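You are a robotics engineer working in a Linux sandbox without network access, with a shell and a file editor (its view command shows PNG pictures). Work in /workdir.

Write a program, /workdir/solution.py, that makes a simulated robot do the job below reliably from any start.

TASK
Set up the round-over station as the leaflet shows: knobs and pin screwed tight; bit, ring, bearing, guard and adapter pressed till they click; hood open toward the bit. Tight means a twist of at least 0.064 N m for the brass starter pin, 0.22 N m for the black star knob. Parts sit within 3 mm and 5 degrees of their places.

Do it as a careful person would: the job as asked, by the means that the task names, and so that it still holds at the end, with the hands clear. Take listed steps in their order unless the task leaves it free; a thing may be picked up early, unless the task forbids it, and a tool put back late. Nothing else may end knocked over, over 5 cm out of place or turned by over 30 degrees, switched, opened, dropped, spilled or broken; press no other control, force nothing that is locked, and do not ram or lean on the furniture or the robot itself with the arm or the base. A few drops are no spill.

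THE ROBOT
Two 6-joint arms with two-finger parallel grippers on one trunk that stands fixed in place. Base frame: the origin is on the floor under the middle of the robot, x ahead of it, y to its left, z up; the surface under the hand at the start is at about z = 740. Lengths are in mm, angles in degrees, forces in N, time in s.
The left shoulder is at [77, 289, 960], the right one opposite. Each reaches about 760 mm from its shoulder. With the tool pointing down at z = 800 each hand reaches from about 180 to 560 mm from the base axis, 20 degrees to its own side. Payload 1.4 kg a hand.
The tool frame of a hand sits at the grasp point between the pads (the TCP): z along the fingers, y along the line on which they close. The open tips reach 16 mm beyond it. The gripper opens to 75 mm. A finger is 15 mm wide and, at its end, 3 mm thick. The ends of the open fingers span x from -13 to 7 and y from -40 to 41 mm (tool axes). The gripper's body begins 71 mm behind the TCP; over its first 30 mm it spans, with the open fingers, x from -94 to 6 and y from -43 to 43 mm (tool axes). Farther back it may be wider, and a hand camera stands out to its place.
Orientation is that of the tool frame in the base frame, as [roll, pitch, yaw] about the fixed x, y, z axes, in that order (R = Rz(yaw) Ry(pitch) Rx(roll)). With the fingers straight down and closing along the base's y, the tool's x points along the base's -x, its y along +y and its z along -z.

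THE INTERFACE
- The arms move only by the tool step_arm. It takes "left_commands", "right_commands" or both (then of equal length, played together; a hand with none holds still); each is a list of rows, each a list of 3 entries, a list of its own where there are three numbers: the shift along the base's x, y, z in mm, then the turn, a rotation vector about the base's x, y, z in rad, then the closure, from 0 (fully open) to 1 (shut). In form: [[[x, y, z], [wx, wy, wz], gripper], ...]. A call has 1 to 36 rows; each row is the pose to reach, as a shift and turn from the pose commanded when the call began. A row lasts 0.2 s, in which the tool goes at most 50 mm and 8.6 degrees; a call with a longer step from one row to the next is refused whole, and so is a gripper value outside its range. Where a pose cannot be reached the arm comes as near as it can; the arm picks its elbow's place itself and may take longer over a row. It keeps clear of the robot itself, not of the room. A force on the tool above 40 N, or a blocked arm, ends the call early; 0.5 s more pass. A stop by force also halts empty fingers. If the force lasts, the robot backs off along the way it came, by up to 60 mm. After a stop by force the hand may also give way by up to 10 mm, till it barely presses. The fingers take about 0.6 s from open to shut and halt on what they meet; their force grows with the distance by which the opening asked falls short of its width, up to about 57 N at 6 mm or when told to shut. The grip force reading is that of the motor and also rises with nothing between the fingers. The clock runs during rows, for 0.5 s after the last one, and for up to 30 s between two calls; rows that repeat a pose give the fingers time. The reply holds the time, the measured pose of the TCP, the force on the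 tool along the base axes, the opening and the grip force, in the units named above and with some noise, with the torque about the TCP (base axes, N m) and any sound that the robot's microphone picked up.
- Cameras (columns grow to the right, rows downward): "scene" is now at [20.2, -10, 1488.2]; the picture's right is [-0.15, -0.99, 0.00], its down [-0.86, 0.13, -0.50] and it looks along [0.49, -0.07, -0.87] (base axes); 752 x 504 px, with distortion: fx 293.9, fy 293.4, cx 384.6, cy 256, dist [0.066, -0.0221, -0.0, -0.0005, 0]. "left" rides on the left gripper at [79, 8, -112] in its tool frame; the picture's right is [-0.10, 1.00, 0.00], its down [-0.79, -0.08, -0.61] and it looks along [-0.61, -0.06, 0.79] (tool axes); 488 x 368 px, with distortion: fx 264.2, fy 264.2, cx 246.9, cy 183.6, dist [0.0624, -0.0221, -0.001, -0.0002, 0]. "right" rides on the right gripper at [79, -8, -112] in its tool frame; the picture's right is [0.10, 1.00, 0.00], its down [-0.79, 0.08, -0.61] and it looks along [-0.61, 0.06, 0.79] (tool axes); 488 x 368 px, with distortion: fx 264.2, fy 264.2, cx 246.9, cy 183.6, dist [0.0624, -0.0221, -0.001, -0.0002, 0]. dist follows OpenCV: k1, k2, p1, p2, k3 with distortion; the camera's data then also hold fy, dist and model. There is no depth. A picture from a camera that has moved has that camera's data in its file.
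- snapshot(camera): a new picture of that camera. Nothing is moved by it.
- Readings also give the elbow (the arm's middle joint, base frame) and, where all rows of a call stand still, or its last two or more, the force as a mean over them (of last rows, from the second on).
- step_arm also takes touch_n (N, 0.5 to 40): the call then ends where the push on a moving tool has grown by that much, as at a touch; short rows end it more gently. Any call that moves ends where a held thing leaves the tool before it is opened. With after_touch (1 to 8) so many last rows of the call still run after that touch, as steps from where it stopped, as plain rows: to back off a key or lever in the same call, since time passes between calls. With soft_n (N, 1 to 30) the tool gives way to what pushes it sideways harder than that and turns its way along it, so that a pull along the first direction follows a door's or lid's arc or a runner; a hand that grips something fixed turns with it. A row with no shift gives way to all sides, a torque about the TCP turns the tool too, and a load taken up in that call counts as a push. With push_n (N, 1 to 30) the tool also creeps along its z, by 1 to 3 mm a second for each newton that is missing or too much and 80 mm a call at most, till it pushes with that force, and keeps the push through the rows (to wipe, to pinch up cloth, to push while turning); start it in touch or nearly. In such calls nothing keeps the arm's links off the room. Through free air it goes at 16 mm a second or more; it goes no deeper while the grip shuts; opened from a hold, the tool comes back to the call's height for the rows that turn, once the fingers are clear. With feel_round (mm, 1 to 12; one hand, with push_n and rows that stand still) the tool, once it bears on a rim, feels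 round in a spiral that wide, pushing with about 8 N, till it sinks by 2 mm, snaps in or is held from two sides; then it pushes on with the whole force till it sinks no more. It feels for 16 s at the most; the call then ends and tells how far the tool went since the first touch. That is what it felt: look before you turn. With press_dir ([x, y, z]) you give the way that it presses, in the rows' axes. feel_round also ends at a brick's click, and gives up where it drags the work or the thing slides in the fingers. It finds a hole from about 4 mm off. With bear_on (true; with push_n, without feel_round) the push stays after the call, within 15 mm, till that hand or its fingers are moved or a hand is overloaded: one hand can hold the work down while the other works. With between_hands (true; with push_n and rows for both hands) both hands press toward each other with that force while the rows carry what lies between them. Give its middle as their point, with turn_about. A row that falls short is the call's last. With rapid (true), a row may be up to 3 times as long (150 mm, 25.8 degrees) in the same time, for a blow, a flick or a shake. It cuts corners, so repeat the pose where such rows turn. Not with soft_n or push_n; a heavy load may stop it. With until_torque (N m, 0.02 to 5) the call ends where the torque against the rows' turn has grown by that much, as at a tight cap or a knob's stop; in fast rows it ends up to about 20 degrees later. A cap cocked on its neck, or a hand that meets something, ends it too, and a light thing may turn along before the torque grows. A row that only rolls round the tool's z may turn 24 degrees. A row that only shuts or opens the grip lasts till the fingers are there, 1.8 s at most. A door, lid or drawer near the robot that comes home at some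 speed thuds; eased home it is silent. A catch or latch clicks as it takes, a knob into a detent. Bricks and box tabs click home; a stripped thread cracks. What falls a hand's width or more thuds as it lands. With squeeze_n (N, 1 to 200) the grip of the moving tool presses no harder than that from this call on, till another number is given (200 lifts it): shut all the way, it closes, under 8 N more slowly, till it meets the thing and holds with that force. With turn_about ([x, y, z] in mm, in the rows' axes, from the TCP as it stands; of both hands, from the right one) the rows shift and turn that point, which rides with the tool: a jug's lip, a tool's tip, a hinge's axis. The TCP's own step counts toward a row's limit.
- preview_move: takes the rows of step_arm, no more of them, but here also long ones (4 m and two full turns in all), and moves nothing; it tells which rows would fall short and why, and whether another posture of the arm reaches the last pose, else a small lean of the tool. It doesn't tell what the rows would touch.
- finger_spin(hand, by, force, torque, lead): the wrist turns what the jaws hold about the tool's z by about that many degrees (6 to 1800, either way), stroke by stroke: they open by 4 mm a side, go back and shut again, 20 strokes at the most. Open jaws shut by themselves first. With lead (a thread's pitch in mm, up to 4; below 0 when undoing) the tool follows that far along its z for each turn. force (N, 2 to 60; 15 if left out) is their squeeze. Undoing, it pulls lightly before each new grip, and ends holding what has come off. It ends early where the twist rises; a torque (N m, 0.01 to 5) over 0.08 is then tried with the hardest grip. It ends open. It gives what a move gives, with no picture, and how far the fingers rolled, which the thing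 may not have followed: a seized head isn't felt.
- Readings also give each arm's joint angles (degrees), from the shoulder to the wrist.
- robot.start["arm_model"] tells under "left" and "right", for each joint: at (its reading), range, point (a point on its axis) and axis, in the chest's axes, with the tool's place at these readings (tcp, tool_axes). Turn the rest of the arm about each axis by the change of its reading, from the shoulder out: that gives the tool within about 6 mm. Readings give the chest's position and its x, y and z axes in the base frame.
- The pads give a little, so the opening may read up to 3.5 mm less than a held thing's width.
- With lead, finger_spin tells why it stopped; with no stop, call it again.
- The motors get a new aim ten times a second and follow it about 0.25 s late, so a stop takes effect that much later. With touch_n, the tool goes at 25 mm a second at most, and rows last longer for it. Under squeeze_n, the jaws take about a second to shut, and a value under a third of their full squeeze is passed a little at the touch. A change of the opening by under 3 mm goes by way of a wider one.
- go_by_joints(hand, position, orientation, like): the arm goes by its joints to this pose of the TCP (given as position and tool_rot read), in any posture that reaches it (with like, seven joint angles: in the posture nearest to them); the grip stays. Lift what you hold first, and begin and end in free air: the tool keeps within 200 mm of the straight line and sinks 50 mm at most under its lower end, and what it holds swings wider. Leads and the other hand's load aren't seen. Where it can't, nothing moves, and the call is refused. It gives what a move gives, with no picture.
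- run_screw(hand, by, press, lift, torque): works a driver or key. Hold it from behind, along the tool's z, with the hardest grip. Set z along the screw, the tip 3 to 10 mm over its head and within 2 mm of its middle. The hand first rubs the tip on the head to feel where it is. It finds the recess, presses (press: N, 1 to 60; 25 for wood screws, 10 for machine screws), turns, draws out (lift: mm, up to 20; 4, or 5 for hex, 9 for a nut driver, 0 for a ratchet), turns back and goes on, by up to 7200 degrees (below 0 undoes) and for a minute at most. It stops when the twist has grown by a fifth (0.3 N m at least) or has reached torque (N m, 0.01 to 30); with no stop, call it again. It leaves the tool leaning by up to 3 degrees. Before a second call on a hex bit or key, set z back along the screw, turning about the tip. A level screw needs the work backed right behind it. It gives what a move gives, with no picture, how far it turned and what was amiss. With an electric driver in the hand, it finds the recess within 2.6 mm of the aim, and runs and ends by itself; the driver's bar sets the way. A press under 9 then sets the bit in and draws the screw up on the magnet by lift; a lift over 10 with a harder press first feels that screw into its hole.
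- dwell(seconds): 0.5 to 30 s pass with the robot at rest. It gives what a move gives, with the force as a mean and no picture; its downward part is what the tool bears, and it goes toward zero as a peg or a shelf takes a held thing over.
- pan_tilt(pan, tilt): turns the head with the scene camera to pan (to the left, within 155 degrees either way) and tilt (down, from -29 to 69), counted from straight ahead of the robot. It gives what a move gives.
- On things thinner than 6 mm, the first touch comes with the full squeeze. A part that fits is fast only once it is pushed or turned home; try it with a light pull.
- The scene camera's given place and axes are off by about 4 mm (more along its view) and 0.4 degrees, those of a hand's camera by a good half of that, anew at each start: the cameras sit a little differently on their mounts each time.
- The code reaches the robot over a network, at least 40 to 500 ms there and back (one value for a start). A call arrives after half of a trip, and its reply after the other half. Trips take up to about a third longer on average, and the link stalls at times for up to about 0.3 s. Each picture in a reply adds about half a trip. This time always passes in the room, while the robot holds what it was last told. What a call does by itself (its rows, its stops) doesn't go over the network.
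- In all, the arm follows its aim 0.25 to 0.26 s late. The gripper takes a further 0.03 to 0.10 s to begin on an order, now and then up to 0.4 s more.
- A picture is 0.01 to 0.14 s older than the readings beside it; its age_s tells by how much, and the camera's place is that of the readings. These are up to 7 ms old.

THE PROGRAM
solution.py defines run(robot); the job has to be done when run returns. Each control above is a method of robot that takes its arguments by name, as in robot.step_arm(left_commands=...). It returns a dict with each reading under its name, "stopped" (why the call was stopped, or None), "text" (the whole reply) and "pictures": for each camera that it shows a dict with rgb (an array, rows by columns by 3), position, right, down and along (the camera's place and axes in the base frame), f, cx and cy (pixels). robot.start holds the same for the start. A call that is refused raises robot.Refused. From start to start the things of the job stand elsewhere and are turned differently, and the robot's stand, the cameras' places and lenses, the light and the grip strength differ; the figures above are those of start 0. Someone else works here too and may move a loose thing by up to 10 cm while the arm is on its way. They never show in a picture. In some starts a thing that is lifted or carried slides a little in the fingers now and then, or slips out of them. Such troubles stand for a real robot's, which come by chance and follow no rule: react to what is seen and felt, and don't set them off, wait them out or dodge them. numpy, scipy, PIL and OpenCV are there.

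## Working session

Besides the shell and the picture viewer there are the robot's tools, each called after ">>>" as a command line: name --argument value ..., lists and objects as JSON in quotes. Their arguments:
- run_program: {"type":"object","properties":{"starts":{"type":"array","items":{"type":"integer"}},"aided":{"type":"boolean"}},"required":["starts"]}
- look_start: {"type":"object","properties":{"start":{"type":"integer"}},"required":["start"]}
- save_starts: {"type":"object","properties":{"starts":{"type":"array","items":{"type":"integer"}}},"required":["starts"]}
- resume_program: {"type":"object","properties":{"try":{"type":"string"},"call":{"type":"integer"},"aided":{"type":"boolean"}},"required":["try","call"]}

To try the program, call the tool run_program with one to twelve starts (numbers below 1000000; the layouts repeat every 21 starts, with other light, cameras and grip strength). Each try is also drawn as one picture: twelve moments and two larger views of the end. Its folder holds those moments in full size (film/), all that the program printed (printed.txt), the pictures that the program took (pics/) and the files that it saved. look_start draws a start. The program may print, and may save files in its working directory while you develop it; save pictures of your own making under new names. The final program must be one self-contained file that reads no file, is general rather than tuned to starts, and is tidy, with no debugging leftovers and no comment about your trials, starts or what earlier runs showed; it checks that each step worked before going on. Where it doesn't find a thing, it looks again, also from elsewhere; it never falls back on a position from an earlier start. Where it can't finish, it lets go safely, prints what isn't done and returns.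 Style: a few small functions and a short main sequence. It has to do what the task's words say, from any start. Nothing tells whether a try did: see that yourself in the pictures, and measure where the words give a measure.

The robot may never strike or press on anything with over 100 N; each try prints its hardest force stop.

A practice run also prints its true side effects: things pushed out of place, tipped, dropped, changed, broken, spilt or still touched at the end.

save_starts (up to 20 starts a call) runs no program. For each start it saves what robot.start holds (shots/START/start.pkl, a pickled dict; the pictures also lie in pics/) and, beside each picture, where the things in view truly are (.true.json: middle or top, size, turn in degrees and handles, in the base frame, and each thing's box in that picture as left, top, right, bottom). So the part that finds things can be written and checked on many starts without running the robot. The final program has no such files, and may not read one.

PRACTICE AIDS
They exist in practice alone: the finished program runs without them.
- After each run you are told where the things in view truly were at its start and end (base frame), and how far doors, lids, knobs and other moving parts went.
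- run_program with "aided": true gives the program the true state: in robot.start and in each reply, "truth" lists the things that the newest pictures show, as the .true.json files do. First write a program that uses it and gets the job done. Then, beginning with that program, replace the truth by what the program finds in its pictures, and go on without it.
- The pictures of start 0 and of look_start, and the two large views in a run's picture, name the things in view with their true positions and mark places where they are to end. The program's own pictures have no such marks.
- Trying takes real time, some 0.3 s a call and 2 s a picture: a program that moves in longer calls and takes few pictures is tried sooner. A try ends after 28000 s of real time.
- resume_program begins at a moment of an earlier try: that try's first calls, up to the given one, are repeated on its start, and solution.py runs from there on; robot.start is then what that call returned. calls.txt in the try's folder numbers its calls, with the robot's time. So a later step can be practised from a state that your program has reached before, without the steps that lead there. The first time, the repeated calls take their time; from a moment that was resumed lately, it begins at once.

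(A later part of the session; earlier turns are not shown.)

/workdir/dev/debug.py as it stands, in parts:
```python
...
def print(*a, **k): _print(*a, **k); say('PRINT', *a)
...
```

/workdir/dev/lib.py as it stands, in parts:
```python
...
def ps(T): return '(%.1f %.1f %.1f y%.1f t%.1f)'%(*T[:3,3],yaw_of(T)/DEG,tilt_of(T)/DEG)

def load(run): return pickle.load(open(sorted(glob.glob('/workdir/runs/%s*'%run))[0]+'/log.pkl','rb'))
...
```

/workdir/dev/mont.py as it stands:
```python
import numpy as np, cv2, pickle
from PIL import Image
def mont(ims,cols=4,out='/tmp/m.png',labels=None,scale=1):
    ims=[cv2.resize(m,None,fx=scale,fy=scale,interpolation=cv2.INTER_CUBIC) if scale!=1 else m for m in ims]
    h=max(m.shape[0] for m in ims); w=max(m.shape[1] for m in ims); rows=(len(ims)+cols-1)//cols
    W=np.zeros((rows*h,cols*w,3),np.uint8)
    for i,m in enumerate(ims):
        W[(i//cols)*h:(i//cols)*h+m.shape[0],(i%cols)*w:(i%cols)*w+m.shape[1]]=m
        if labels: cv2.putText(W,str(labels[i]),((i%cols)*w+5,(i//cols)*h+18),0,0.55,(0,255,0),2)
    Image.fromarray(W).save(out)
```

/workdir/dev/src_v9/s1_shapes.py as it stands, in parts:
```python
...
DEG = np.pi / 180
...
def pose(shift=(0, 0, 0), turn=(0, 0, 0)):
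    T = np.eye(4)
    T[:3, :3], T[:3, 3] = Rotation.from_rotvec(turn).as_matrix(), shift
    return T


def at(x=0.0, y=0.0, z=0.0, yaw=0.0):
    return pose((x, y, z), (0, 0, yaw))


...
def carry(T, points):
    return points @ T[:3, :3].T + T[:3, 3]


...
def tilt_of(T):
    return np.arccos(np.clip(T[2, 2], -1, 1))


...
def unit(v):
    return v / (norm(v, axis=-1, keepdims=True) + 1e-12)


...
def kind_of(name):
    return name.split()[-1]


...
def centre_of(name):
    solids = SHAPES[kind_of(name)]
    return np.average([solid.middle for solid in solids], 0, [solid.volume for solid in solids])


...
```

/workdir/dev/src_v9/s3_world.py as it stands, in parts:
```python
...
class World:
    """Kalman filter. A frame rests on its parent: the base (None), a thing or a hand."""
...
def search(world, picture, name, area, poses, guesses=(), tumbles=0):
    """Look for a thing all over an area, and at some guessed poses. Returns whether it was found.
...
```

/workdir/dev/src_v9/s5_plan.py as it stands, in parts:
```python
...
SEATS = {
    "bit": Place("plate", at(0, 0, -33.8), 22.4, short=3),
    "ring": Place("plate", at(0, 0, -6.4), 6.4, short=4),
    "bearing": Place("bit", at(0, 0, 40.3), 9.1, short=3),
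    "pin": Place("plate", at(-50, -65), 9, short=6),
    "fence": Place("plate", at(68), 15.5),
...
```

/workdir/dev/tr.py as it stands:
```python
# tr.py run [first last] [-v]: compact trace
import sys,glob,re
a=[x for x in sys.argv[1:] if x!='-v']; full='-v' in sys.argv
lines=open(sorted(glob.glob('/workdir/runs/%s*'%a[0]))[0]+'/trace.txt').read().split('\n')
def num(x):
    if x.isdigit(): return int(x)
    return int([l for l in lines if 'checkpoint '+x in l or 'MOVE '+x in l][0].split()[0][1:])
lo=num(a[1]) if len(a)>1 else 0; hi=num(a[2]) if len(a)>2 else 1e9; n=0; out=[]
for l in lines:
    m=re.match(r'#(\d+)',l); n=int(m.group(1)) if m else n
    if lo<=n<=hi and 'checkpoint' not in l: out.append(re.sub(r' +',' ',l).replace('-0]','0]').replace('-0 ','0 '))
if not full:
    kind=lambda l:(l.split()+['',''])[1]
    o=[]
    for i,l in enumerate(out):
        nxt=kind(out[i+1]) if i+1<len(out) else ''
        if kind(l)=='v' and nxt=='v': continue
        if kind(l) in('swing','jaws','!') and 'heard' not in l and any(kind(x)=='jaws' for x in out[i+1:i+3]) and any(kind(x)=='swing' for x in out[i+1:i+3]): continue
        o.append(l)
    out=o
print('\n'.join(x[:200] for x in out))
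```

```bash
cd /workdir/dev; python3 tr.py 031_start328 fence | cut -c1-150 | head -120
```

```text
#195 look plate 0.87 pin 0.89 (383.4 -95.8 780.4 y-31.6 t0.6) <390 -95 791 y-28 t0>
#195 MOVE fence right (427.4 -410.1 785.8 y-0.4 t15.0) > plate True (451.4 -58.9 825.6 y-90.1 t15.0)
#199 look plate 1.00 fence 0.50 (406.5 -348.4 740.6 y88.0 t0.8) <349 -362 769 y87 t0>
#201 v [-2.1 0.4 22.8|0.1 0.5 -0.2] [0 0 0]
#202 look plate nan fence 0.53 (406.0 -348.6 740.6 y87.8 t0.7) <349 -362 769 y87 t0>
#204 v [-0.5 1.6 0.0|-0.0 0.3 0.0] [1 0 0]
#205 jaws 17.9 [-3 1 1]
#207 look plate nan fence 0.59 (424.0 -351.9 764.5 y87.4 t3.9) <365 -364 788 y87 t4>
#207 insert
#210 look plate 0.83 fence 0.51 (479.0 -41.6 824.3 y-0.1 t2.3) <467 18 854 y0 t2>
#212 v [-0.6 -1.1 24.8|-0.3 0.2 -0.5] [0 0 -4]
#213 look plate 0.76 fence 0.50 (499.4 -29.8 803.5 y-0.4 t0.5) <488 30 836 y0 t1>
#220 v [-1.3 5.6 10.4|2.1 0.6 0.0] [0 -4 6]
#221 look plate 0.76 fence 0.55 (501.8 -27.6 791.0 y-0.5 t1.6) <491 31 827 y0 t3>
#224 look plate 0.80 fence 0.54 (498.4 -26.6 800.3 y-0.2 t0.5) <487 32 835 y0 t2>
#235 v [-0.2 3.9 7.9|1.9 0.3 0.3] [-2 -5 8]
#236 look plate 0.76 fence 0.54 (502.9 -27.7 790.5 y0.0 t1.9) <492 30 827 y1 t3>
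#239 look plate 0.69 fence 0.53 (498.2 -29.7 804.3 y-0.3 t0.2) <487 29 835 y0 t2>
#250 v [-0.7 3.9 10.8|1.4 0.2 0.2] [-1 -4 7]
#251 look plate 0.75 fence 0.55 (501.5 -26.4 790.9 y0.2 t1.4) <490 32 826 y1 t3>
#254 v [-2.0 0.6 25.4|0.3 0.2 0.2] [2 0 -5]
#255 look plate 0.67 fence 0.52 (499.0 -28.3 805.4 y0.2 t0.5) <487 31 836 y1 t2>
#269 v [6.6 12.9 0.1|3.3 -1.6 0.7] [1 0 7]
#270 look plate 0.79 fence 0.62 (508.6 -17.1 776.4 y0.9 t2.5) <494 42 810 y2 t1>
#273 look plate 0.69 fence 0.50 (500.8 -28.6 804.2 y0.7 t5.2) <487 33 830 y1 t5>
#290 v [3.8 16.2 2.5|4.8 -0.8 1.2] [-1 -4 9]
#291 look plate 0.62 fence 0.53 (507.4 -15.6 782.2 y1.1 t4.5) <494 39 823 y1 t5>
#295 v [1.8 -2.1 24.5|-0.6 0.0 -0.7] [1 0 -5]
#296 look plate 0.66 fence 0.48 (502.5 -30.3 804.0 y-0.7 t0.8) <491 29 835 y0 t1>
#312 v [-1.0 7.6 9.1|3.1 0.5 0.1] [-2 -6 8]
#313 look plate 0.71 fence 0.49 (502.2 -23.5 790.6 y-0.2 t3.2) <490 33 828 y0 t4>
#317 v [-0.5 -0.8 25.3|0.3 0.1 -0.3] [0 0 -4]
#318 look plate 0.68 fence 0.46 (500.8 -29.2 804.8 y-0.3 t0.5) <489 29 837 y0 t1>
#332 v [5.2 15.7 -1.4|4.3 -0.9 1.0] [-1 -2 9]
#333 look plate 0.70 fence 0.54 (507.4 -16.0 776.8 y1.1 t1.1) <493 42 810 y2 t0>
#336 look plate 0.77 fence 0.55 (499.7 -15.1 801.1 y2.6 t5.4) <486 44 827 y3 t5>
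#351 v [7.4 12.6 4.2|4.8 -1.2 0.2] [-1 -4 8]
#352 look plate 0.75 fence 0.54 (510.7 -19.2 787.6 y-0.1 t4.8) <499 35 823 y0 t5>
#355 v [1.3 -0.4 22.9|-2.7 0.1 0.1] [2 0 -3]
#356 look plate 0.68 fence 0.54 (502.3 -28.7 802.6 y0.1 t2.7) <491 30 828 y0 t3>
#369 v [-0.8 5.0 13.4|2.8 0.5 0.1] [-1 -6 8]
#370 look plate 0.74 fence 0.54 (501.4 -24.3 794.0 y0.1 t2.8) <491 30 827 y0 t3>
#373 look plate 0.67 fence 0.53 (500.4 -27.8 803.1 y0.6 t2.5) <489 30 828 y0 t3>
#386 v [-0.2 7.4 13.7|3.5 0.5 -0.0] [-1 -6 9]
#387 look plate 0.76 fence 0.53 (501.7 -21.7 794.0 y-0.1 t3.5) <491 33 828 y0 t4>
#390 look plate 0.65 fence 0.53 (500.3 -29.4 803.7 y0.1 t2.7) <489 28 828 y0 t3>
#404 v [-0.5 4.7 14.0|2.6 0.5 0.5] [-1 -5 9]
#405 look plate 0.75 fence 0.51 (501.3 -24.0 794.0 y0.4 t2.7) <490 31 827 y0 t3>
#408 look plate 0.68 fence 0.54 (499.9 -32.4 805.2 y0.3 t3.8) <489 26 829 y0 t4>
#422 v [0.1 7.9 14.8|3.9 0.3 0.1] [-2 -6 8]
#423 look plate 0.77 fence 0.51 (501.4 -20.7 794.8 y0.1 t4.1) <490 34 829 y0 t4>
#425 PRINT Trouble: the fence does not go in.
#425 withdraw
#425 put_down
#452 v [-0.2 -3.7 -6.0|-0.9 0.6 -0.5] [9 -6 10]
#453 ! stopped stopped in row 3 (right hand): the force on the tool changed by as muc
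#454 ! right hand o row 1 (row 1: the arm can't take that pose from this posture; short by 0.0 mm and 3.0 degrees)
#454 jaws 33.8 [-1 -1 0]
#455 locate
#459 look plate 0.81 holder 0.84
#459 search fence False (296.8 145.9 -1000.0 y0.0 t0.0) <283 205 793 y39 t12> 7/0.55/0.31/329,171,y39,t10 0/0.50/0.31/315,184,y40,t7 0/0.21/0.00/520,-
#461 look plate 0.78 holder 0.84
#461 search fence True (293.3 214.8 767.3 y40.2 t11.3) <283 205 793 y39 t12> 125/0.94/0.37/293,214,y40,t11 69/0.75/0.37/297,221,y39,t12 52/0.70/0.34/2
#463 look plate 1.00 holder 0.83
#463 search fence True (293.0 214.7 767.6 y40.0 t11.2) <283 205 793 y39 t12> 64/0.98/0.38/292,214,y39,t11 0/0.00/0.00/500,-30,y0,t0 -22/0.40/0.38/312,
#463 MOVE fence right (269.1 155.7 809.9 y134.4 t28.8) > plate True (450.8 -66.6 825.7 y89.9 t35.0)
#467 look plate nan fence 0.90 (293.2 215.0 767.5 y40.0 t11.2) <283 205 793 y39 t12>
#469 v [-0.2 -0.1 21.6|-0.6 -0.2 -0.2] [0 0 1]
#470 look plate nan fence 0.83 (293.4 215.0 767.3 y40.0 t11.4) <283 205 793 y39 t12>
#473 v [0.1 -0.4 -0.0|0.2 -0.1 -0.0] [0 0 1]
#474 jaws 17.7 [-1 -1 2]
#476 look plate nan fence 0.89 (294.9 199.4 788.0 y40.2 t13.7) <282 190 810 y39 t14>
#476 insert
#478 look plate 0.85 fence 0.84 (494.8 -27.8 826.1 y0.2 t0.6) <483 -28 856 y0 t1>
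#480 v [-1.6 -2.5 26.5|0.0 0.6 -0.7] [0 0 -4]
#481 look plate 0.86 fence 0.84 (499.9 -32.0 806.6 y-0.5 t0.7) <489 -33 837 y0 t1>
#492 v [1.8 1.0 -0.4|0.4 -0.4 -0.0] [-2 -1 6]
#493 look plate 0.77 fence 0.83 (503.4 -29.0 779.2 y0.2 t0.4) <492 -30 810 y0 t0>
#493 let_go
#495 jaws 27.8 [0 0 0]
#495 leave
#497 look plate 0.82 fence 0.85 (503.1 -28.5 779.7 y0.5 t0.2) <493 -30 809 y0 t0>
#497 MOVE left knob left (427.5 297.6 814.4 y3.6 t14.9) > plate True (496.9 71.8 841.6 y-11.8 t15.0)
#500 look plate 0.79 holder 0.84 left knob 0.91 (432.1 297.9 758.2 y-8.4 t0.2) <439 298 786 y9 t0> <452 219 786 y9 t0>
#501 v [-0.4 -0.3 21.9|-0.5 0.0 -0.3] [0 0 1]
#502 look plate 0.91 holder 0.88 left knob 0.96 (432.1 297.9 758.2 y-8.4 t0.2) <439 298 786 y9 t0> <452 219 786 y9 t0>
#504 v [1.2 -0.7 0.5|-0.2 -0.2 -0.1] [0 1 1]
#505 jaws 32.5 [-1 0 1]
#507 look plate 0.94 left knob 0.93 (433.2 298.2 794.5 y-9.0 t0.7) <440 298 821 y9 t0> <452 219 786 y9 t0>
#507 insert
#509 look plate 0.87 left knob 0.92 (502.0 68.4 827.3 y-24.3 t0.9) <508 68 855 y-6 t1> <452 219 786 y9 t0>
#510 v [-3.2 0.4 19.0|-0.3 0.6 -0.3] [0 0 0]
#511 look plate 0.86 left knob 0.93 (498.1 70.6 804.4 y-24.3 t0.8) <505 70 832 y-6 t1> <452 219 786 y9 t0>
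#514 v [0.1 -0.2 7.2|0.1 -0.1 0.1] [3 -1 6]
#515 look plate 0.85 left knob 0.92 (501.5 70.5 792.4 y-23.8 t0.4) <508 70 820 y-5 t0> <452 219 786 y9 t0>
#517 swing 0.12 (502.2 74.3 846.6 y-79.6 t15.5) [-3 2 3] <-0.09 0.02 0.03>
#518 thread True [-6 2 -8] 848.6
#518 screw
#583 swing 0.07 (503.0 72.7 840.1 y-105.8 t16.1) [1 -1 3] <0.19 0.67 0.05>
#586 jaws 32.6 [-1 1 2]
#587 swing 0.07 (497.5 69.4 841.0 y8.5 t15.6) [-4 3 -3] <-0.02 -0.30 -0.09>
#590 jaws 32.7 [-2 2 1]
#591 ! stopped stopped in row 20 (left hand): the torque grew by the amount asked; th
#591 swing 0.4 (498.8 70.6 842.1 y-1.3 t15.9) [-3 1 0] <-0.03 -0.27 0.02>
#591 let_go
#592 jaws 42.5 [0 0 0]
#592 leave
#594 look plate 0.89 left knob 0.96 (501.6 70.3 786.3 y-47.6 t0.3) <508 70 814 y-29 t0> <452 219 786 y9 t0>
#594 MOVE right knob right (440.8 212.9 813.1 y51.4 t45.0) > plate True (495.5 -132.4 840.4 y24.1 t45.0)
#599 look plate nan holder 0.78 right knob 0.92 (445.2 218.9 758.2 y-8.5 t0.1) <508 70 814 y-29 t0> <452 219 786 y9 t0>
#600 v [-0.3 -2.0 23.9|0.0 -0.7 0.6] [-1 -1 1]
#601 look plate nan holder 0.72 right knob 0.80 (445.2 218.9 758.2 y-8.5 t0.1) <508 70 814 y-29 t0> <452 219 786 y9 t0>
#603 v [0.5 -0.7 0.4|0.1 0.1 -0.0] [0 -1 1]
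#604 jaws 32.3 [-1 0 1]
#606 look plate nan right knob 0.83 (446.4 220.4 791.0 y-8.1 t0.6) <508 70 814 y-29 t0> <452 220 816 y9 t0>
#606 insert
#609 look plate 0.81 right knob 0.91 (500.4 -128.4 831.0 y-35.4 t0.6) <508 70 814 y-29 t0> <505 -129 859 y-18 t1>
#610 v [0.4 0.8 19.6|-0.2 -0.4 0.4] [0 0 0]
#611 look plate 0.79 right knob 0.87 (502.2 -128.1 804.4 y-35.6 t0.5) <508 70 814 y-29 t0> <507 -129 832 y-18 t1>
#621 v [0.4 1.3 6.5|0.1 -0.2 0.4] [-2 -1 7]
```

```bash
cd /workdir/dev; cat lib.py ov.py zo.py fp.py; ls -la ../runs/031_start320 | head
```

```text
import os; os.environ['OMP_NUM_THREADS']='1'; os.environ['OPENBLAS_NUM_THREADS']='1'
import sys,pickle,time,glob,json
sys.path.insert(0,'/workdir/dev')
for f in sorted(glob.glob(os.environ.get('SRC','/workdir/src')+'/s[0-9]*.py')): exec(compile(open(f).read(),f,'exec'))
from mont import mont
np.set_printoptions(precision=1,suppress=True,linewidth=200)
def tool_of(r,h): return pose(r[h+'_position'],Rotation.from_euler('xyz',r[h+'_tool_rot'],degrees=True).as_rotvec())
def q_of(r,h): return np.radians(np.delete(r[h+'_joint angles'],2))
def overlay(world,pic,scale=2,names=None,gamma=1):
    im=cv2.resize(pic.rgb,None,fx=scale,fy=scale,interpolation=cv2.INTER_CUBIC).clip(0,255)
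    im=(255*(im/255)**gamma).astype(np.uint8)
    e=Edges(world,pic,names or [n for n in world.things if n!='table']+list(HANDS),world.scene(),9000)
    for p,m in zip(e.pixels,e.normals):
        t=m[::-1]*(1,-1)*0.5; a=((p+t+.5)*scale-.5)*16; b=((p-t+.5)*scale-.5)*16
        cv2.line(im,tuple(a.astype(int)),tuple(b.astype(int)),(0,255,0),1,cv2.LINE_AA,4)
    return im
def ps(T): return '(%.1f %.1f %.1f y%.1f t%.1f)'%(*T[:3,3],yaw_of(T)/DEG,tilt_of(T)/DEG)

def load(run): return pickle.load(open(sorted(glob.glob('/workdir/runs/%s*'%run))[0]+'/log.pkl','rb'))
def picture_of(l):
    cam=l['kw']['camera']; d=dict(l['reply']['pictures'][cam])
    if d['rgb'].ndim<3: d['rgb']=cv2.imdecode(d['rgb'],1)
    return Picture(d,cam)
# ov.py run n1,n2,.. [cols scale crop] : overlays
from lib import *
L=load(sys.argv[1]); N={l['n']:l for l in L}
if len(sys.argv)<3:
    for l in L:
        if 'shares' in l: print(l['n'],l['kw']['camera'][0],' '.join('%s:%.2f'%(''.join(x[:3] for x in k.split()),v) for k,v in l['shares'].items() if v==v))
    sys.exit()
ns=eval('[%s]'%sys.argv[2]); cols=int(sys.argv[3]) if len(sys.argv)>3 else 3; sc=float(sys.argv[4]) if len(sys.argv)>4 else 1.3; crop=eval(sys.argv[5]) if len(sys.argv)>5 else None
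ims=[]
for n in ns:
    l=N[abs(n)]; cam=l['kw']['camera']; pic=picture_of(l)
    if 'world' in l and n>0: w=World(); vars(w).update(l['world']); im=overlay(w,pic,sc,gamma=.8)
    else: im=cv2.resize((255*(pic.rgb/255)**.8).astype(np.uint8),None,fx=sc,fy=sc,interpolation=cv2.INTER_CUBIC)
    if crop: im=im[int(crop[0]*sc):int(crop[1]*sc),int(crop[2]*sc):int(crop[3]*sc)]
    ims.append(im[::-1,::-1].copy() if cam!='scene' else im)
mont(ims,cols,labels=ns)
# zo.py name radius run:n run:-n ... zoomed crops about a thing
from lib import *
name=sys.argv[1].replace('_',' '); r=int(sys.argv[2]); ims=[]; C={}
for a in sys.argv[3:]:
    run,ns=a.split(':')
    if run not in C: C[run]={l['n']:l for l in load(run)}
    for n in eval('[%s]'%ns):
        l=C[run][abs(n)]; pic=picture_of(l); w=World(); vars(w).update(l['world']); sc=200/r
        p=pic.pixels(carry(inv(w.pose(pic.frame))@w.pose(name),centre_of(name)))
        im=overlay(w,pic,sc,gamma=.75) if n>0 else cv2.resize((255*(pic.rgb/255)**.75).astype(np.uint8),None,fx=sc,fy=sc,interpolation=cv2.INTER_CUBIC)
        ims.append((cv2.getRectSubPix(im,(400,400),tuple(map(float,(p+.5)*sc)))[::-1,::-1].copy(),'%s %d'%(run[-3:],n)))
mont([i for i,_ in ims],4,labels=[l for _,l in ims])
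import glob,re,sys,collections,numpy as np
R=collections.defaultdict(list)
for d in sorted(glob.glob('/workdir/runs/%s*'%sys.argv[1])):
    try: L=open(d+'/trace.txt').read().split('\n')
    except: continue
    for l in L:
        m=re.match(r'#(\d+) search (.*?) (True|False) \((\S+) (\S+) (\S+) y(\S+) t(\S+)\)(.*)',l)
        if not m or int(m[1])<8: continue
        T=[tuple(map(float,t)) for t in re.findall(r'<(\S+) (\S+) (\S+) y\S+ t(\S+)>',m[9])]
        C=[tuple(map(float,t)) for t in re.findall(r'(-?\d+)/(\S+?)/(\S+?)/(-?\d+),(-?\d+),y\S+,t(\d+)',m[9])]
        if m[3]=='False' or not C: continue
        x,y=float(m[4]),float(m[5]); c=min(C,key=lambda c:np.hypot(c[3]-x,c[4]-y)+abs(c[5]-float(m[8])))
        ok=any(np.hypot(t[0]-x,t[1]-y)<(40 if 'knob' in m[2] or 'fence' in m[2] or 'hood' in m[2] else 30) for t in T)
        R[m[2].split()[-1],ok].append('%d/%d/%d'%(c[0],100*c[1],100*c[2])+('' if ok else '@'+d[-3:]))
for k in sorted(R): 
    v=sorted(R[k],key=lambda s:int(s.split('/')[0])*(1 if k[1] else -1)); print(k,len(v),' '.join(v[:16]))
total 70024
drwxr-xr-x   4 agent agent     4096 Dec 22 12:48 .
drwxr-xr-x 136 agent agent     4096 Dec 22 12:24 ..
-rw-r--r--   1 agent agent    18051 Jan  1  1970 calls.txt
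drwxr-xr-x   2 agent agent     4096 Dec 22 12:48 film
-rw-r--r--   1 agent agent  1347315 Jan  1  1970 film.png
-rw-r--r--   1 agent agent 70161645 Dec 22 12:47 log.pkl
drwxr-xr-x   2 agent agent    12288 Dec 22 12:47 pics
-rw-r--r--   1 agent agent      238 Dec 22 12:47 printed.txt
-rw-r--r--   1 agent agent    94115 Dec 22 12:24 solution.py
```

```bash
cd /workdir/dev; df -h /workdir | tail -1; python3 zo.py bearing 45 031_start320:99,101,104,109,-99,-101,-104,-109; cat mont.py | head -20
```

```text
/dev/vda        252G  3.8G   78G   5% /
import numpy as np, cv2, pickle
from PIL import Image
def mont(ims,cols=4,out='/tmp/m.png',labels=None,scale=1):
    ims=[cv2.resize(m,None,fx=scale,fy=scale,interpolation=cv2.INTER_CUBIC) if scale!=1 else m for m in ims]
    h=max(m.shape[0] for m in ims); w=max(m.shape[1] for m in ims); rows=(len(ims)+cols-1)//cols
    W=np.zeros((rows*h,cols*w,3),np.uint8)
    for i,m in enumerate(ims):
        W[(i//cols)*h:(i//cols)*h+m.shape[0],(i%cols)*w:(i%cols)*w+m.shape[1]]=m
        if labels: cv2.putText(W,str(labels[i]),((i%cols)*w+5,(i//cols)*h+18),0,0.55,(0,255,0),2)
    Image.fromarray(W).save(out)
```

View /tmp/m.png

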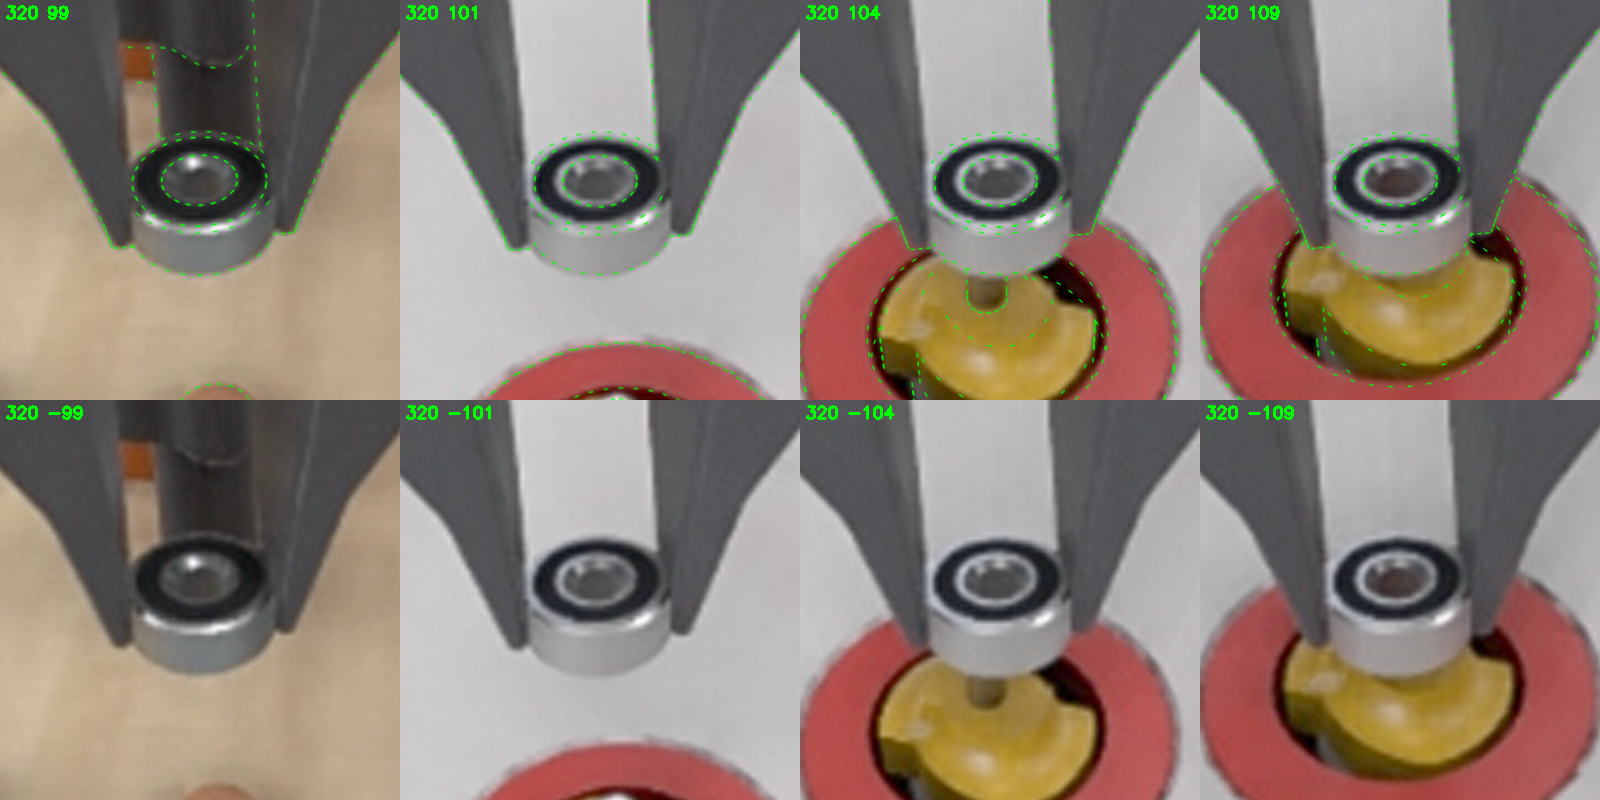

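```bash
cd /workdir/dev; cat > rel.py <<'E'
from lib import *
L=load(sys.argv[1]); name=sys.argv[2]; a,b=int(sys.argv[3]),int(sys.argv[4])
for l in L:
    if 'shares' in l and a<=l['n']<=b:
        w=World(); vars(w).update(l['world']); h=l['kw']['camera']
        t=[t for t in l['reply']['truth'] if name in t['name'].split()[-1]]
        rel=inv(w.pose('plate'))
        print(l['n'],'in tool',carry(inv(w.pose(h))@w.pose(name),centre_of(name)),'on plate',carry(rel@w.pose(name),centre_of(name)),'true',np.array(t[0]['centre'])-eval(sys.argv[5]) if t else '', 'bit',(rel@w.pose('bit'))[:3,3],'%.1f'%(tilt_of(rel@w.pose('bit'))/DEG),'ring',(rel@w.pose('ring'))[:3,3],'plate',ps(w.pose('plate')), 'cam',w.x[w.slots[h+' camera']][:3])
E
python3 rel.py 031_start320 bearing 85 135 "(440,-30,779.8)"; python3 rel.py 031_start319 bearing 85 115 "(440,-30,779.8)"
```

```text
89 in tool [189.4 112.1  -6.5] on plate [-83.5 196.8 -13. ] true [-84.  195.  -12.8] bit [  0.1  -0.1 -33.6] 0.2 ring [-1.   0.6 -5. ] plate (436.0 -37.6 779.8 y-1.0 t0.0) cam [-2.5  0.2 -1.7]
91 in tool [ 7.5  0.5 67.4] on plate [-83.2 195.8 -13.8] true [-84.  195.  -12.8] bit [  0.1  -0.1 -33.6] 0.2 ring [ 0.   0.1 -6.4] plate (435.9 -37.0 780.0 y-0.9 t0.1) cam [-2.5  0.2 -1.7]
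94 in tool [ 7.   1.  37.4] on plate [-83.1 195.6 -13.9] true [-84.  195.  -12.8] bit [  0.1  -0.1 -33.6] 0.2 ring [ 0.   0.1 -6.4] plate (435.8 -37.0 780.1 y-0.9 t0.1) cam [-2.5  0.2 -1.6]
99 in tool [ 0.  -0.1 14.5] on plate [-82.  196.4  24.1] true [-84.  196.   25.2] bit [  0.1  -0.1 -33.6] 0.2 ring [ 0.   0.1 -6.4] plate (435.8 -37.0 780.0 y-0.9 t0.1) cam [-2.5  0.2 -1.6]
101 in tool [-2.2 -0.7 17.6] on plate [ 5.1 -2.7 52.6] true [ 1.   1.  56.2] bit [  0.1  -0.1 -33.6] 0.2 ring [ 0.1  0.1 -6.4] plate (435.8 -36.9 780.0 y-0.9 t0.1) cam [-2.5  0.2 -1.7]
104 in tool [-2.  -0.6 17.6] on plate [-3.5  0.  29.7] true [-8.   3.  34.2] bit [  0.2  -0.1 -33.6] 0.2 ring [ 0.1  0.1 -6.3] plate (435.8 -36.9 780.0 y-0.9 t0.1) cam [-2.5  0.2 -1.7]
109 in tool [-2.  -0.6 17.6] on plate [-0.7  0.1 16.6] true [-5.   4.  21.2] bit [  0.2  -0.1 -33.6] 0.2 ring [ 0.1  0.1 -6.3] plate (435.8 -36.9 780.0 y-0.9 t0.1) cam [-2.5  0.2 -1.7]
114 in tool [-1.9 -0.6 17.6] on plate [-0.3 -0.1 28.3] true [-4.   3.  32.2] bit [  0.2  -0.1 -33.6] 0.2 ring [ 0.1  0.1 -6.3] plate (435.9 -36.9 780.0 y-0.9 t0.1) cam [-2.5  0.2 -1.7]
121 in tool [-1.9 -0.6 17.5] on plate [ 2.  -0.8 16.7] true [-2.   3.  20.2] bit [  0.2  -0.2 -33.6] 0.2 ring [ 0.1  0.1 -6.3] plate (435.9 -36.9 780.0 y-0.9 t0.1) cam [-2.5  0.2 -1.6]
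126 in tool [-1.9 -0.6 17.5] on plate [ 0.8 -0.2 28. ] true [-3.   3.  31.2] bit [  0.2  -0.2 -33.6] 0.2 ring [ 0.1  0.1 -6.3] plate (435.8 -36.8 780.1 y-0.9 t0.1) cam [-2.5  0.2 -1.6]
132 in tool [-1.8 -0.6 17.5] on plate [ 1.3 -0.9 16.6] true [-2.   3.  21.2] bit [  0.2  -0.2 -33.6] 0.2 ring [ 0.1  0.1 -6.3] plate (435.9 -36.5 780.1 y-0.9 t0.1) cam [-2.5  0.2 -1.6]
135 in tool [-1.8 -0.6 17.4] on plate [ 0.2  0.6 26.2] true [-4.   4.  29.2] bit [  0.2  -0.2 -33.6] 0.2 ring [ 0.1  0.1 -6.3] plate (436.0 -36.4 780.1 y-0.9 t0.1) cam [-2.5  0.2 -1.6]
86 in tool [ 6.1 -0.9 36.9] on plate [ -0.2 205.4 -13. ] true [  1.  210.  -12.8] bit [  0.1  -0.3 -33.6] 0.3 ring [-0.   0.  -6.4] plate (444.5 -31.8 779.9 y-0.3 t0.0) cam [-0.3  1.9  1.8]
91 in tool [ 1.4 -0.  15. ] on plate [  1.5 211.5  21.4] true [  1.  212.   22.2] bit [  0.1  -0.3 -33.6] 0.3 ring [ 0.   0.  -6.4] plate (444.5 -31.8 779.9 y-0.3 t0.0) cam [-0.3  1.9  1.8]
93 in tool [ 1.4  0.  15.2] on plate [ 3.1 -0.1 55.8] true [ 2.   1.  56.2] bit [  0.1  -0.3 -33.6] 0.3 ring [-0.1 -0.1 -6.3] plate (444.4 -31.7 779.9 y-0.3 t0.0) cam [-0.3  1.9  1.8]
95 in tool [ 1.4  0.1 15.2] on plate [-2.1  1.6 28.3] true [-3.   3.  29.2] bit [  0.1  -0.3 -33.6] 0.3 ring [-0.1 -0.1 -6.3] plate (444.4 -31.6 779.9 y-0.3 t0.0) cam [-0.3  1.9  1.8]
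103 in tool [ 1.6  0.1 15.3] on plate [ 0.7 -1.1 13.9] true [ 0.   0.  14.2] bit [  0.1  -0.3 -33.6] 0.3 ring [-0.1 -0.1 -6.3] plate (444.4 -31.6 779.9 y-0.3 t0.0) cam [-0.3  1.9  1.8]
107 in tool [ 8.7 -0.5 41.3] on plate [ 0.4 -1.2 10.8] true [ 0.   0.  11.2] bit [  0.1  -0.3 -33.6] 0.3 ring [-0.1 -0.1 -6.3] plate (444.4 -31.6 779.9 y-0.3 t0.0) cam [-0.3  1.9  1.8]
109 in tool [ -31.8 -245.2   66.5] on plate [ 0.2 -0.6 10.5] true [ 0.   0.  11.2] bit [  0.1  -0.3 -33.6] 0.3 ring [-0.1 -0.1 -6.3] plate (444.4 -31.6 779.9 y-0.3 t0.0) cam [-0.3  1.9  1.8]
112 in tool [ -41.  -249.5   36.7] on plate [ 0.2 -0.6 10.5] true [ 0.   0.  11.2] bit [  0.1  -0.3 -33.6] 0.3 ring [-0.1 -0.1 -6.3] plate (444.5 -31.7 779.9 y-0.3 t0.0) cam [-0.3  1.9  1.8]
```

```bash
cd /workdir/dev; cat att.py slid.py | head -60; ls ../runs | cut -c1-3 | uniq -c | tail -14
```

```text
# att.py run: attempts per insertion
import sys,glob,re
for d in sorted(glob.glob('/workdir/runs/%s*'%sys.argv[1]),key=lambda d:(d.split('_')[0],int(d.split('start')[1]))):
    out=[]; name=None; ins=False
    for l in open(d+'/trace.txt'):
        w=l.split()
        if len(w)<2: continue
        if w[1]=='MOVE': name=''.join(x[:3] for x in l.split('MOVE ')[1].split('(')[0].split()[:-2]); p=re.findall(r't(\d+)\.',l)[-1]
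        if w[1]=='insert': ins=True; n=0; continue
        if ins and w[1]=='look': n+=1
        if ins and w[1] in('press','screw','let_go','FAILED','PRINT'): ins=False; out.append('%s/p%s:%d'%(name,p,n//2))
    print(d.split('/')[-1],' '.join(out))
from lib import *
for d in sorted(glob.glob('/workdir/runs/%s*/log.pkl'%sys.argv[1])):
    L=pickle.load(open(d,'rb')); o=[]; last={}; ff=[]
    for l in L:
        r=l['reply']
        for h in HANDS:
            if r.get(h+'_finger_force',0)>45 : ff.append(r[h+'_finger_force'])
        if 'shares' not in l: continue
        w=World(); vars(w).update(l['world'])
        for n in w.things:
            if w.parent[n] in HANDS:
                T=inv(w.pose(w.parent[n]))@w.pose(n); key=(n,w.rest[n].tobytes()); T0=last.get(key,w.rest[n]); last[key]=T
                s=step_between(T0,T)
                if norm(s[:3])>2.5 or norm(s[3:])>3*DEG: o.append('#%d %s %s'%(l['n'],n.split()[-1][:4],(s/[1,1,1,DEG,DEG,DEG]).round().astype(int).tolist()))
    print(d.split('/')[3],'grip %d'%np.median(ff or [0]),'; '.join(o).replace(', ',' '))
     10 018
      4 019
      8 020
      1 021
      6 022
     12 023
      4 024
      4 025
     12 026
     12 027
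     12 028
      3 029
      3 030
     12 031
```

```bash
cd /workdir/dev; python3 att.py 031 | sed 's#/p[0-9]*##g'; python3 att.py 027 | sed 's#/p[0-9]*##g' | cut -c1-260; cat > land.py <<'E'
# landing heights and the true error along the line of sight, for held parts near their seats
from lib import *
import re,collections
R=collections.defaultdict(list)
for d in sorted(glob.glob('/workdir/runs/%s*/log.pkl'%sys.argv[1])):
    L=pickle.load(open(d,'rb')); lay=int(d.split('start')[1].split('/')[0])%21
    hole=np.array({1:(440,-130),7:(440,-130),15:(440,-130),2:(490,-80),6:(490,-80),16:(490,-80),17:(490,-80),12:(490,20)}.get(lay,(440,-30))+(779.8,))
    for i,l in enumerate(L):
        if 'shares' not in l: continue
        w=World(); vars(w).update(l['world']); h=l['kw']['camera']
        for n in w.things:
            if w.parent[n]!=h or n not in SEATS: continue
            seat=w.pose(SEATS[n].base)@SEATS[n].rest; off=w.pose(n)[:3,3]-seat[:3,3]
            f=L[i-1]['reply'].get(h+'_mean force',[0,0,0])[2]
            if norm(off[:2])>8 or off[2]>SEATS[n].entry+4: continue
            c=carry(inv(w.pose('plate'))@w.pose(n),centre_of(n))
            t=[np.array(t['centre'])-hole for t in l['reply']['truth'] if kind_of(n)==t['name'].split()[-1]]
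            if not t: continue
            e=c-min(t,key=lambda t:norm(t-c)); ray=unit(carry(w.pose(n),centre_of(n))-w.pose(h+' camera')[:3,3]); u=unit(ray[:2])
            R[kind_of(n)].append((int(d.split('start')[1].split('/')[0]),l['n'],off[2]-SEATS[n].entry,f,e[:2]@u,np.cross(u,e[:2]),e[2],off[:2]@u,np.cross(u,off[:2])))
pickle.dump(dict(R),open('land.pkl','wb'))
for k,v in R.items():
    v=np.array(v); print(k,len(v),'err along %.1f+-%.1f across %.1f+-%.1f z %.1f+-%.1f'%tuple(x for j in (4,5,6) for x in (np.median(v[:,j]),v[:,j].std())))
E
python3 land.py 031 2>&1 | grep -v Warn
```

```text
031_start317 :1 :1 :1 :1 :1 lef:1 rig:1 :1 :1 rig:1 rig:1 lef:1 :1
031_start318 :1 :1 :2 :2 :1 :1 lef:1 rig:1 :1 :1 rig:1 lef:1 :1
031_start319 :1 :2 :1 :1 :1 :1 lef:1 rig:1 :1 :1 rig:1 lef:1 :1
031_start320 :1 :2 :9 :1 :0 :1 :1 :1 lef:1 rig:1 :1 :1 rig:1 lef:1 :1
031_start321 :1 :1 :1 :1 :1 lef:1 rig:1 :1 :1 rig:1 rig:1 lef:1 :1
031_start322 :1 :2 :1 :1 :1 lef:1 rig:1 :1 :1 rig:1 rig:1 lef:2 :1
031_start324 :1 :1 :1 :2 :1 :1 lef:1 rig:3 :1 :1 rig:1 lef:1 :1
031_start325 :1 :2 :1 :1 :1 :1 lef:1 rig:1 :1 :1 rig:4 lef:1 :0 :1
031_start327 :1 :2 :3 :3 :1 :1 :1 lef:1 rig:1 rig:1 :1 :1 rig:1 lef:1 :1
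031_start328 :1 :1 :1 :1 :12 :1 lef:1 rig:1 :1 :1 rig:1 lef:1 :1
031_start329 :1 :1 :1 :4 :1 :1 lef:1 rig:1 :1 :1 rig:1 lef:1 :1
031_start330 :3 :3 :1 :1 :1 lef:1 rig:1 :1 :1 rig:1 rig:1 lef:1 :1
027_start200 :1 :1 :1 :1 :1 :1 lef:1 rig:1 :1 :1 rig:1 lef:1 :1
027_start201 :1 :1 :1 :2 :1 :1 lef:1 rig:1 rig:1 :1 :1 rig:1 lef:1 :1
027_start202 :2 :1 :1 :0
027_start203 :1 :3
027_start204 :1 :1 :1 :1 :1 lef:1 rig:1 :1 :1 rig:1 rig:1 lef:1 :1
027_start205 :1 :1 :1 :1 :1 lef:1 rig:1 :1 :1 rig:1 rig:1 lef:1 :1
027_start206 :1 :1 :1 :1 :1 :1 lef:1 rig:1 :1 :1 rig:1 rig:1 lef:1 :1
027_start207 :2 :2 :1 :1 :1 :1 lef:1 rig:1 :1 :1 rig:1 lef:1 :1
027_start208 :1 :1 :9 :2 :1 :1 lef:1 rig:2 rig:1 rig:1 :1 :1 rig:1 lef:1 :1
027_start210 :1 :1 :0 :1 :1 :1 :1 lef:1 rig:1 :1 :1 rig:3 lef:1 :1
027_start211 :1 :1 :1 :1 :1 lef:1 rig:1 :2 :1 rig:1 lef:1 :1
027_start218 :2 :1 :1 :2 :1 :1 lef:1 rig:2 :1 :1 :1 rig:3 lef:1 :1
  R[kind_of(n)].append((int(d.split('start')[1].split('/')[0]),l['n'],off[2]-SEATS[n].entry,f,e[:2]@u,np.cross(u,e[:2]),e[2],off[:2]@u,np.cross(u,off[:2])))
bit 14 err along 1.1+-0.4 across -0.0+-0.2 z 0.3+-0.4
ring 19 err along 1.0+-1.2 across -0.0+-0.3 z -0.3+-0.8
bearing 25 err along 1.7+-2.4 across 0.1+-0.3 z -1.1+-2.0
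pin 19 err along 0.9+-0.8 across 0.3+-0.4 z 2.7+-0.9
fence 20 err along -14.7+-24.6 across -16.0+-19.7 z -11.4+-2.6
knob 26 err along 0.9+-0.5 across -0.1+-0.2 z 6.3+-0.3
hood 12 err along 4.5+-1.9 across -1.2+-2.4 z -2.3+-0.5
adapter 12 err along 0.4+-0.5 across -0.1+-0.3 z -6.7+-0.6
featherboard 28 err along -2.2+-1.2 across 0.3+-1.0 z -0.0+-0.5
guard 12 err along 6.6+-2.5 across 0.7+-1.6 z 5.7+-0.4
```

```bash
cd /workdir/dev; python3 - <<'E'
import pickle,numpy as np
R=pickle.load(open('land.pkl','rb'))
print('start n height-entry force | err along across z | off along across')
for k in ('bearing','pin','ring','bit'):
    print(k)
    for v in R[k]:
        if k=='bearing' or v[2]>-2.2: print('  %d %d  %.1f %.0f | %.1f %.1f %.1f | %.1f %.1f'%v)
E
python3 tr.py 027_start208 bearing | cut -c1-120 | head -42
```

```text
start n height-entry force | err along across z | off along across
bearing
  317 92  -6.0 0 | 0.7 -0.0 0.4 | 0.4 0.0
  318 83  -0.1 6 | 2.8 0.5 -1.6 | -0.4 0.4
  318 98  -6.9 -1 | 1.9 -0.4 -0.4 | 1.6 -0.3
  319 103  -5.7 1 | 1.2 -0.4 -0.3 | 0.6 -0.1
  320 109  -3.0 8 | 5.8 -0.1 -4.6 | -1.0 -0.4
  320 121  -2.9 10 | 5.5 -0.2 -3.5 | 1.6 0.6
  320 132  -2.9 7 | 5.1 -0.8 -4.6 | 1.1 0.1
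  320 146  -2.7 8 | 4.8 0.4 -4.3 | -2.1 0.1
  320 158  -2.7 9 | 5.1 -0.4 -4.4 | -2.4 0.0
  320 171  -2.6 8 | 5.1 0.3 -4.2 | -1.9 0.0
  320 186  -2.7 9 | 4.9 0.1 -4.3 | -3.5 -0.0
  320 196  -2.8 8 | 4.9 -0.1 -4.4 | 1.6 0.0
  320 211  -3.1 11 | 5.5 -0.2 -4.7 | -0.1 -0.8
  320 246  -0.1 5 | -4.4 0.2 0.2 | 3.4 -1.2
  320 356  -5.3 0 | 1.0 0.7 -0.6 | 1.0 1.0
  321 96  -6.2 -0 | 1.2 0.1 0.2 | 0.8 0.0
  322 106  -5.1 1 | 1.3 0.2 -0.6 | 1.3 0.4
  324 89  -5.3 0 | 1.2 0.4 -0.8 | 1.0 0.1
  325 108  -6.2 1 | 0.3 0.1 0.2 | 0.0 0.4
  327 103  -0.7 6 | 1.7 0.3 -1.3 | -5.6 0.1
  327 110  -0.5 7 | 1.8 -0.1 -1.1 | -4.6 -2.2
  327 122  -5.0 1 | 1.7 0.3 -1.6 | 1.2 0.4
  328 92  -8.3 4 | 0.5 -0.0 0.2 | 0.3 0.1
  329 92  -5.6 1 | 1.4 0.1 -0.1 | 1.0 0.3
  330 137  -5.8 0 | 0.5 -0.2 0.8 | 0.4 -0.0
pin
  318 121  -0.5 6 | 0.4 -0.0 3.3 | 2.3 0.2
  324 111  -0.8 7 | 1.2 0.8 3.1 | -2.4 -0.3
  325 131  -1.0 7 | 0.7 0.2 2.8 | -2.2 -0.2
  327 147  -0.7 8 | -1.1 0.2 5.1 | -1.4 0.2
  327 161  -0.9 10 | -0.6 0.2 4.9 | -1.0 0.2
  327 175  -1.0 8 | -0.5 0.2 4.8 | -0.9 0.2
  328 116  -1.1 8 | 0.8 0.4 2.7 | 3.2 1.4
  329 118  -1.5 9 | 1.4 0.2 2.3 | 3.0 0.4
  329 134  -1.9 7 | 1.4 1.1 1.9 | -2.2 -0.0
  330 162  -1.5 10 | 1.5 -0.3 2.3 | 3.6 0.2
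ring
  317 55  -2.1 9 | 0.6 -0.2 -0.0 | 0.6 -0.2
  319 56  -1.1 7 | -1.5 -0.2 1.0 | -1.6 -0.2
  320 57  -0.4 7 | 0.8 0.8 -0.3 | 2.9 -0.1
  321 56  -1.7 6 | 0.2 0.4 0.4 | 0.2 0.4
  322 55  -0.6 8 | 1.6 -0.0 -0.5 | 2.4 -0.6
  322 72  -1.6 9 | 2.6 -0.3 -0.5 | 1.2 -0.4
  325 55  0.1 6 | -2.5 0.1 1.2 | -2.6 0.1
  327 58  -0.9 10 | 0.4 0.3 -0.8 | -1.8 -0.2
  328 54  -1.0 6 | 0.2 -0.0 0.1 | -0.4 0.8
  329 59  -2.1 7 | 1.0 0.2 0.0 | 0.3 -0.5
  330 72  -0.3 12 | 1.7 -0.4 -0.2 | -0.3 -1.4
  330 86  -0.8 8 | 1.3 -0.2 -0.6 | 3.4 0.7
  330 96  -0.8 7 | 1.7 0.5 -0.7 | 0.3 0.3
bit
  330 24  -0.8 7 | 1.9 0.4 0.4 | -1.6 -1.0
  330 32  -1.3 7 | 1.9 -0.6 -0.2 | -3.6 -0.8
#67 look plate 0.80 ring 0.83 (428.8 -34.8 774.3 y-37.3 t0.5) <440 -30 776 y-34 t0> <332 166 767 y-2 t0>
#67 MOVE bearing left (325.7 166.6 780.4 y-75.6 t14.9) > bit True (426.7 -32.2 804.3 y-50.4 t14.8)
#69 look plate 0.81 holder 0.83 bearing 0.82 (327.1 162.8 762.9 y-3.7 t0.1) <332 166 767 y-2 t0>
#70 v [0.3 0.3 22.4|0.2 -0.2 0.0] [0 0 1]
#71 look plate 0.96 holder 0.80 bearing 0.75 (326.9 162.9 762.9 y-3.6 t0.0) <332 166 767 y-2 t0>
#73 v [0.3 0.6 0.2|0.1 0.1 -0.2] [0 0 1]
#74 jaws 17.4 [-1 0 1]
#76 look plate 0.89 bearing 0.86 (327.2 162.8 800.4 y-3.8 t0.6) <333 167 804 y-1 t0>
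#76 insert
#78 look plate 0.84 bearing 0.84 (434.1 -39.0 828.0 y20.5 t5.8) <442 -31 835 y23 t1>
#81 v [-1.5 0.8 17.0|0.5 0.2 0.1] [-2 2 0]
#82 look plate 0.84 bearing 0.78 (427.1 -35.1 804.2 y21.6 t1.6) <436 -28 811 y24 t6>
#85 v [-1.5 0.7 7.6|0.4 0.5 0.2] [1 -2 6]
#86 look plate 0.80 bearing 0.77 (427.8 -34.3 794.3 y21.8 t1.4) <436 -27 801 y24 t5>
#89 look plate 0.81 bearing 0.76 (429.7 -36.4 806.3 y21.7 t0.8) <438 -29 813 y25 t5>
#93 v [-3.0 1.2 7.8|0.5 0.7 0.2] [1 -1 8]
#94 look plate 0.83 bearing 0.75 (426.5 -33.5 794.4 y21.7 t1.6) <435 -26 801 y25 t5>
#98 v [-1.1 -0.7 18.1|-0.1 0.4 0.1] [1 -1 -1]
#99 look plate 0.82 bearing 0.74 (428.1 -35.0 803.9 y21.7 t0.5) <437 -28 810 y25 t4>
#107 v [-1.2 1.0 6.0|-0.0 0.1 -0.1] [1 -1 9]
#108 look plate 0.74 bearing 0.72 (428.5 -34.1 793.4 y21.4 t0.6) <437 -27 801 y24 t4>
#111 look plate 0.81 bearing 0.76 (428.6 -34.2 805.8 y21.4 t0.4) <437 -27 812 y24 t4>
#119 v [-0.9 2.0 5.8|0.2 0.3 0.1] [0 0 8]
#120 look plate 0.81 bearing 0.74 (428.3 -33.8 794.2 y21.5 t0.7) <437 -27 801 y25 t4>
#124 v [0.5 -0.6 19.6|-0.3 -0.3 -0.0] [-1 1 0]
#125 look plate 0.85 bearing 0.77 (429.8 -34.9 805.8 y21.5 t0.3) <438 -28 812 y25 t3>
#132 v [-1.2 0.6 6.7|0.1 0.3 -0.0] [0 0 8]
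#133 look plate 0.80 bearing 0.71 (428.9 -34.1 793.8 y21.5 t0.9) <438 -27 801 y25 t4>
#136 look plate 0.70 bearing 0.75 (427.1 -31.7 802.9 y21.6 t1.1) <436 -25 809 y25 t4>
#142 v [-1.1 0.4 6.3|-0.0 0.1 0.0] [0 0 8]
#143 look plate 0.73 bearing 0.73 (429.6 -34.5 793.6 y21.5 t0.5) <439 -28 801 y25 t3>
#146 v [-0.2 0.8 19.3|-0.0 0.3 0.1] [2 -1 0]
#147 look plate 0.82 bearing 0.76 (428.9 -33.2 805.5 y21.5 t0.5) <438 -27 812 y25 t4>
#153 v [-1.1 0.9 6.5|-0.1 0.1 -0.0] [0 0 10]
#154 look plate 0.76 bearing 0.69 (429.0 -32.7 793.8 y21.4 t0.6) <438 -26 801 y25 t3>
#157 look plate 0.77 bearing 0.77 (427.9 -32.4 804.7 y21.4 t0.7) <437 -26 811 y25 t4>
#163 v [-1.2 0.3 6.1|0.0 0.1 -0.0] [1 0 9]
#164 look plate 0.67 bearing 0.74 (429.2 -33.5 793.3 y21.4 t0.6) <438 -27 801 y25 t3>
#167 v [-0.3 0.5 19.5|0.1 0.3 -0.0] [2 -1 0]
#168 look plate 0.82 bearing 0.76 (429.0 -33.0 805.8 y21.4 t0.6) <438 -27 812 y25 t4>
#174 v [1.4 -1.9 2.6|-0.5 -0.4 -0.0] [0 1 0]
#175 look plate 0.80 bearing 0.72 (430.9 -36.7 789.6 y21.4 t0.1) <440 -30 796 y25 t3>
```

```bash
cd /workdir/dev; cat > fl.py <<'E'
# shares at the looks before a grasp, split by whether the fit was right
from lib import *
import re,collections
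R=collections.defaultdict(list); E=collections.defaultdict(list)
for d in sorted(glob.glob('/workdir/runs/0[23]*')):
    if d.split('/')[-1]<'023': continue
    try: L=open(d+'/trace.txt').read().split('\n')
    except: continue
    k=9
    for l in L:
        if ' MOVE ' in l: k=0; name=' '.join(l.split('MOVE ')[1].split('(')[0].split()[:-1])
        if ' jaws' in l or 'PRINT' in l: k=9
        m=re.search(r'#(\d+) .*look .* %s (\S+) \((\S+) (\S+) (\S+) y(\S+) t(\S+)\)(.*)'%name,l) if k<2 else None
        if not m: continue
        k+=1; T=at(float(m[3]),float(m[4]),float(m[5]),float(m[6])*DEG); c=carry(T,centre_of(name))
        t=[np.array(list(map(float,t))) for t in re.findall(r'<(\S+) (\S+) (\S+) y(\S+) t(\S+)>',m[8])]
        if not t or float(m[7])>20 or not float(m[2])>0: continue
        t=min(t,key=lambda t:norm(t[:2]-c[:2])); e=(t[:3]-c)@T[:3,:3]
        R[kind_of(name)].append((float(m[2]),e[0],e[1],t[4]-float(m[7]),d[-12:]+'#'+m[1]))
for k,v in R.items():
    a=np.array([x[:4] for x in v]); e=norm(a[:,1:3]-np.median(a[:,1:3],0),axis=1); bad=(e>18)|(abs(a[:,3])>15)
    print(k,len(v),'good: pct',np.percentile(a[~bad,0],[0,2,10,50]).round(2).tolist(),'bad:',['%.2f e%d t%d %s'%(v[i][0],e[i],v[i][3],v[i][4]) for i in np.flatnonzero(bad)][:8])
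E
python3 fl.py
```

```text
bit 142 good: pct [0.59, 0.61, 0.64, 0.71] bad: []
ring 328 good: pct [0.47, 0.56, 0.63, 0.72] bad: []
bearing 151 good: pct [0.58, 0.63, 0.67, 0.8] bad: ['0.54 e5 t26 025_start138#197', '0.61 e4 t26 025_start138#200', '0.95 e3 t178 026_start130#543', '0.89 e3 t178 026_start130#545', '0.97 e3 t179 026_start130#559', '0.94 e3 t179 026_start130#562', '0.85 e4 t179 026_start130#576', '0.87 e4 t179 026_start130#578']
pin 114 good: pct [0.63, 0.67, 0.71, 0.87] bad: []
fence 188 good: pct [0.66, 0.75, 0.8, 0.89] bad: ['0.50 e59 t0 031_start328#199', '0.53 e59 t0 031_start328#202']
knob 206 good: pct [0.64, 0.73, 0.82, 0.91] bad: []
hood 140 good: pct [0.5, 0.53, 0.66, 0.79] bad: []
adapter 94 good: pct [0.72, 0.73, 0.79, 0.9] bad: []
featherboard 212 good: pct [0.49, 0.63, 0.7, 0.84] bad: []
guard 98 good: pct [0.61, 0.64, 0.72, 0.88] bad: []
```

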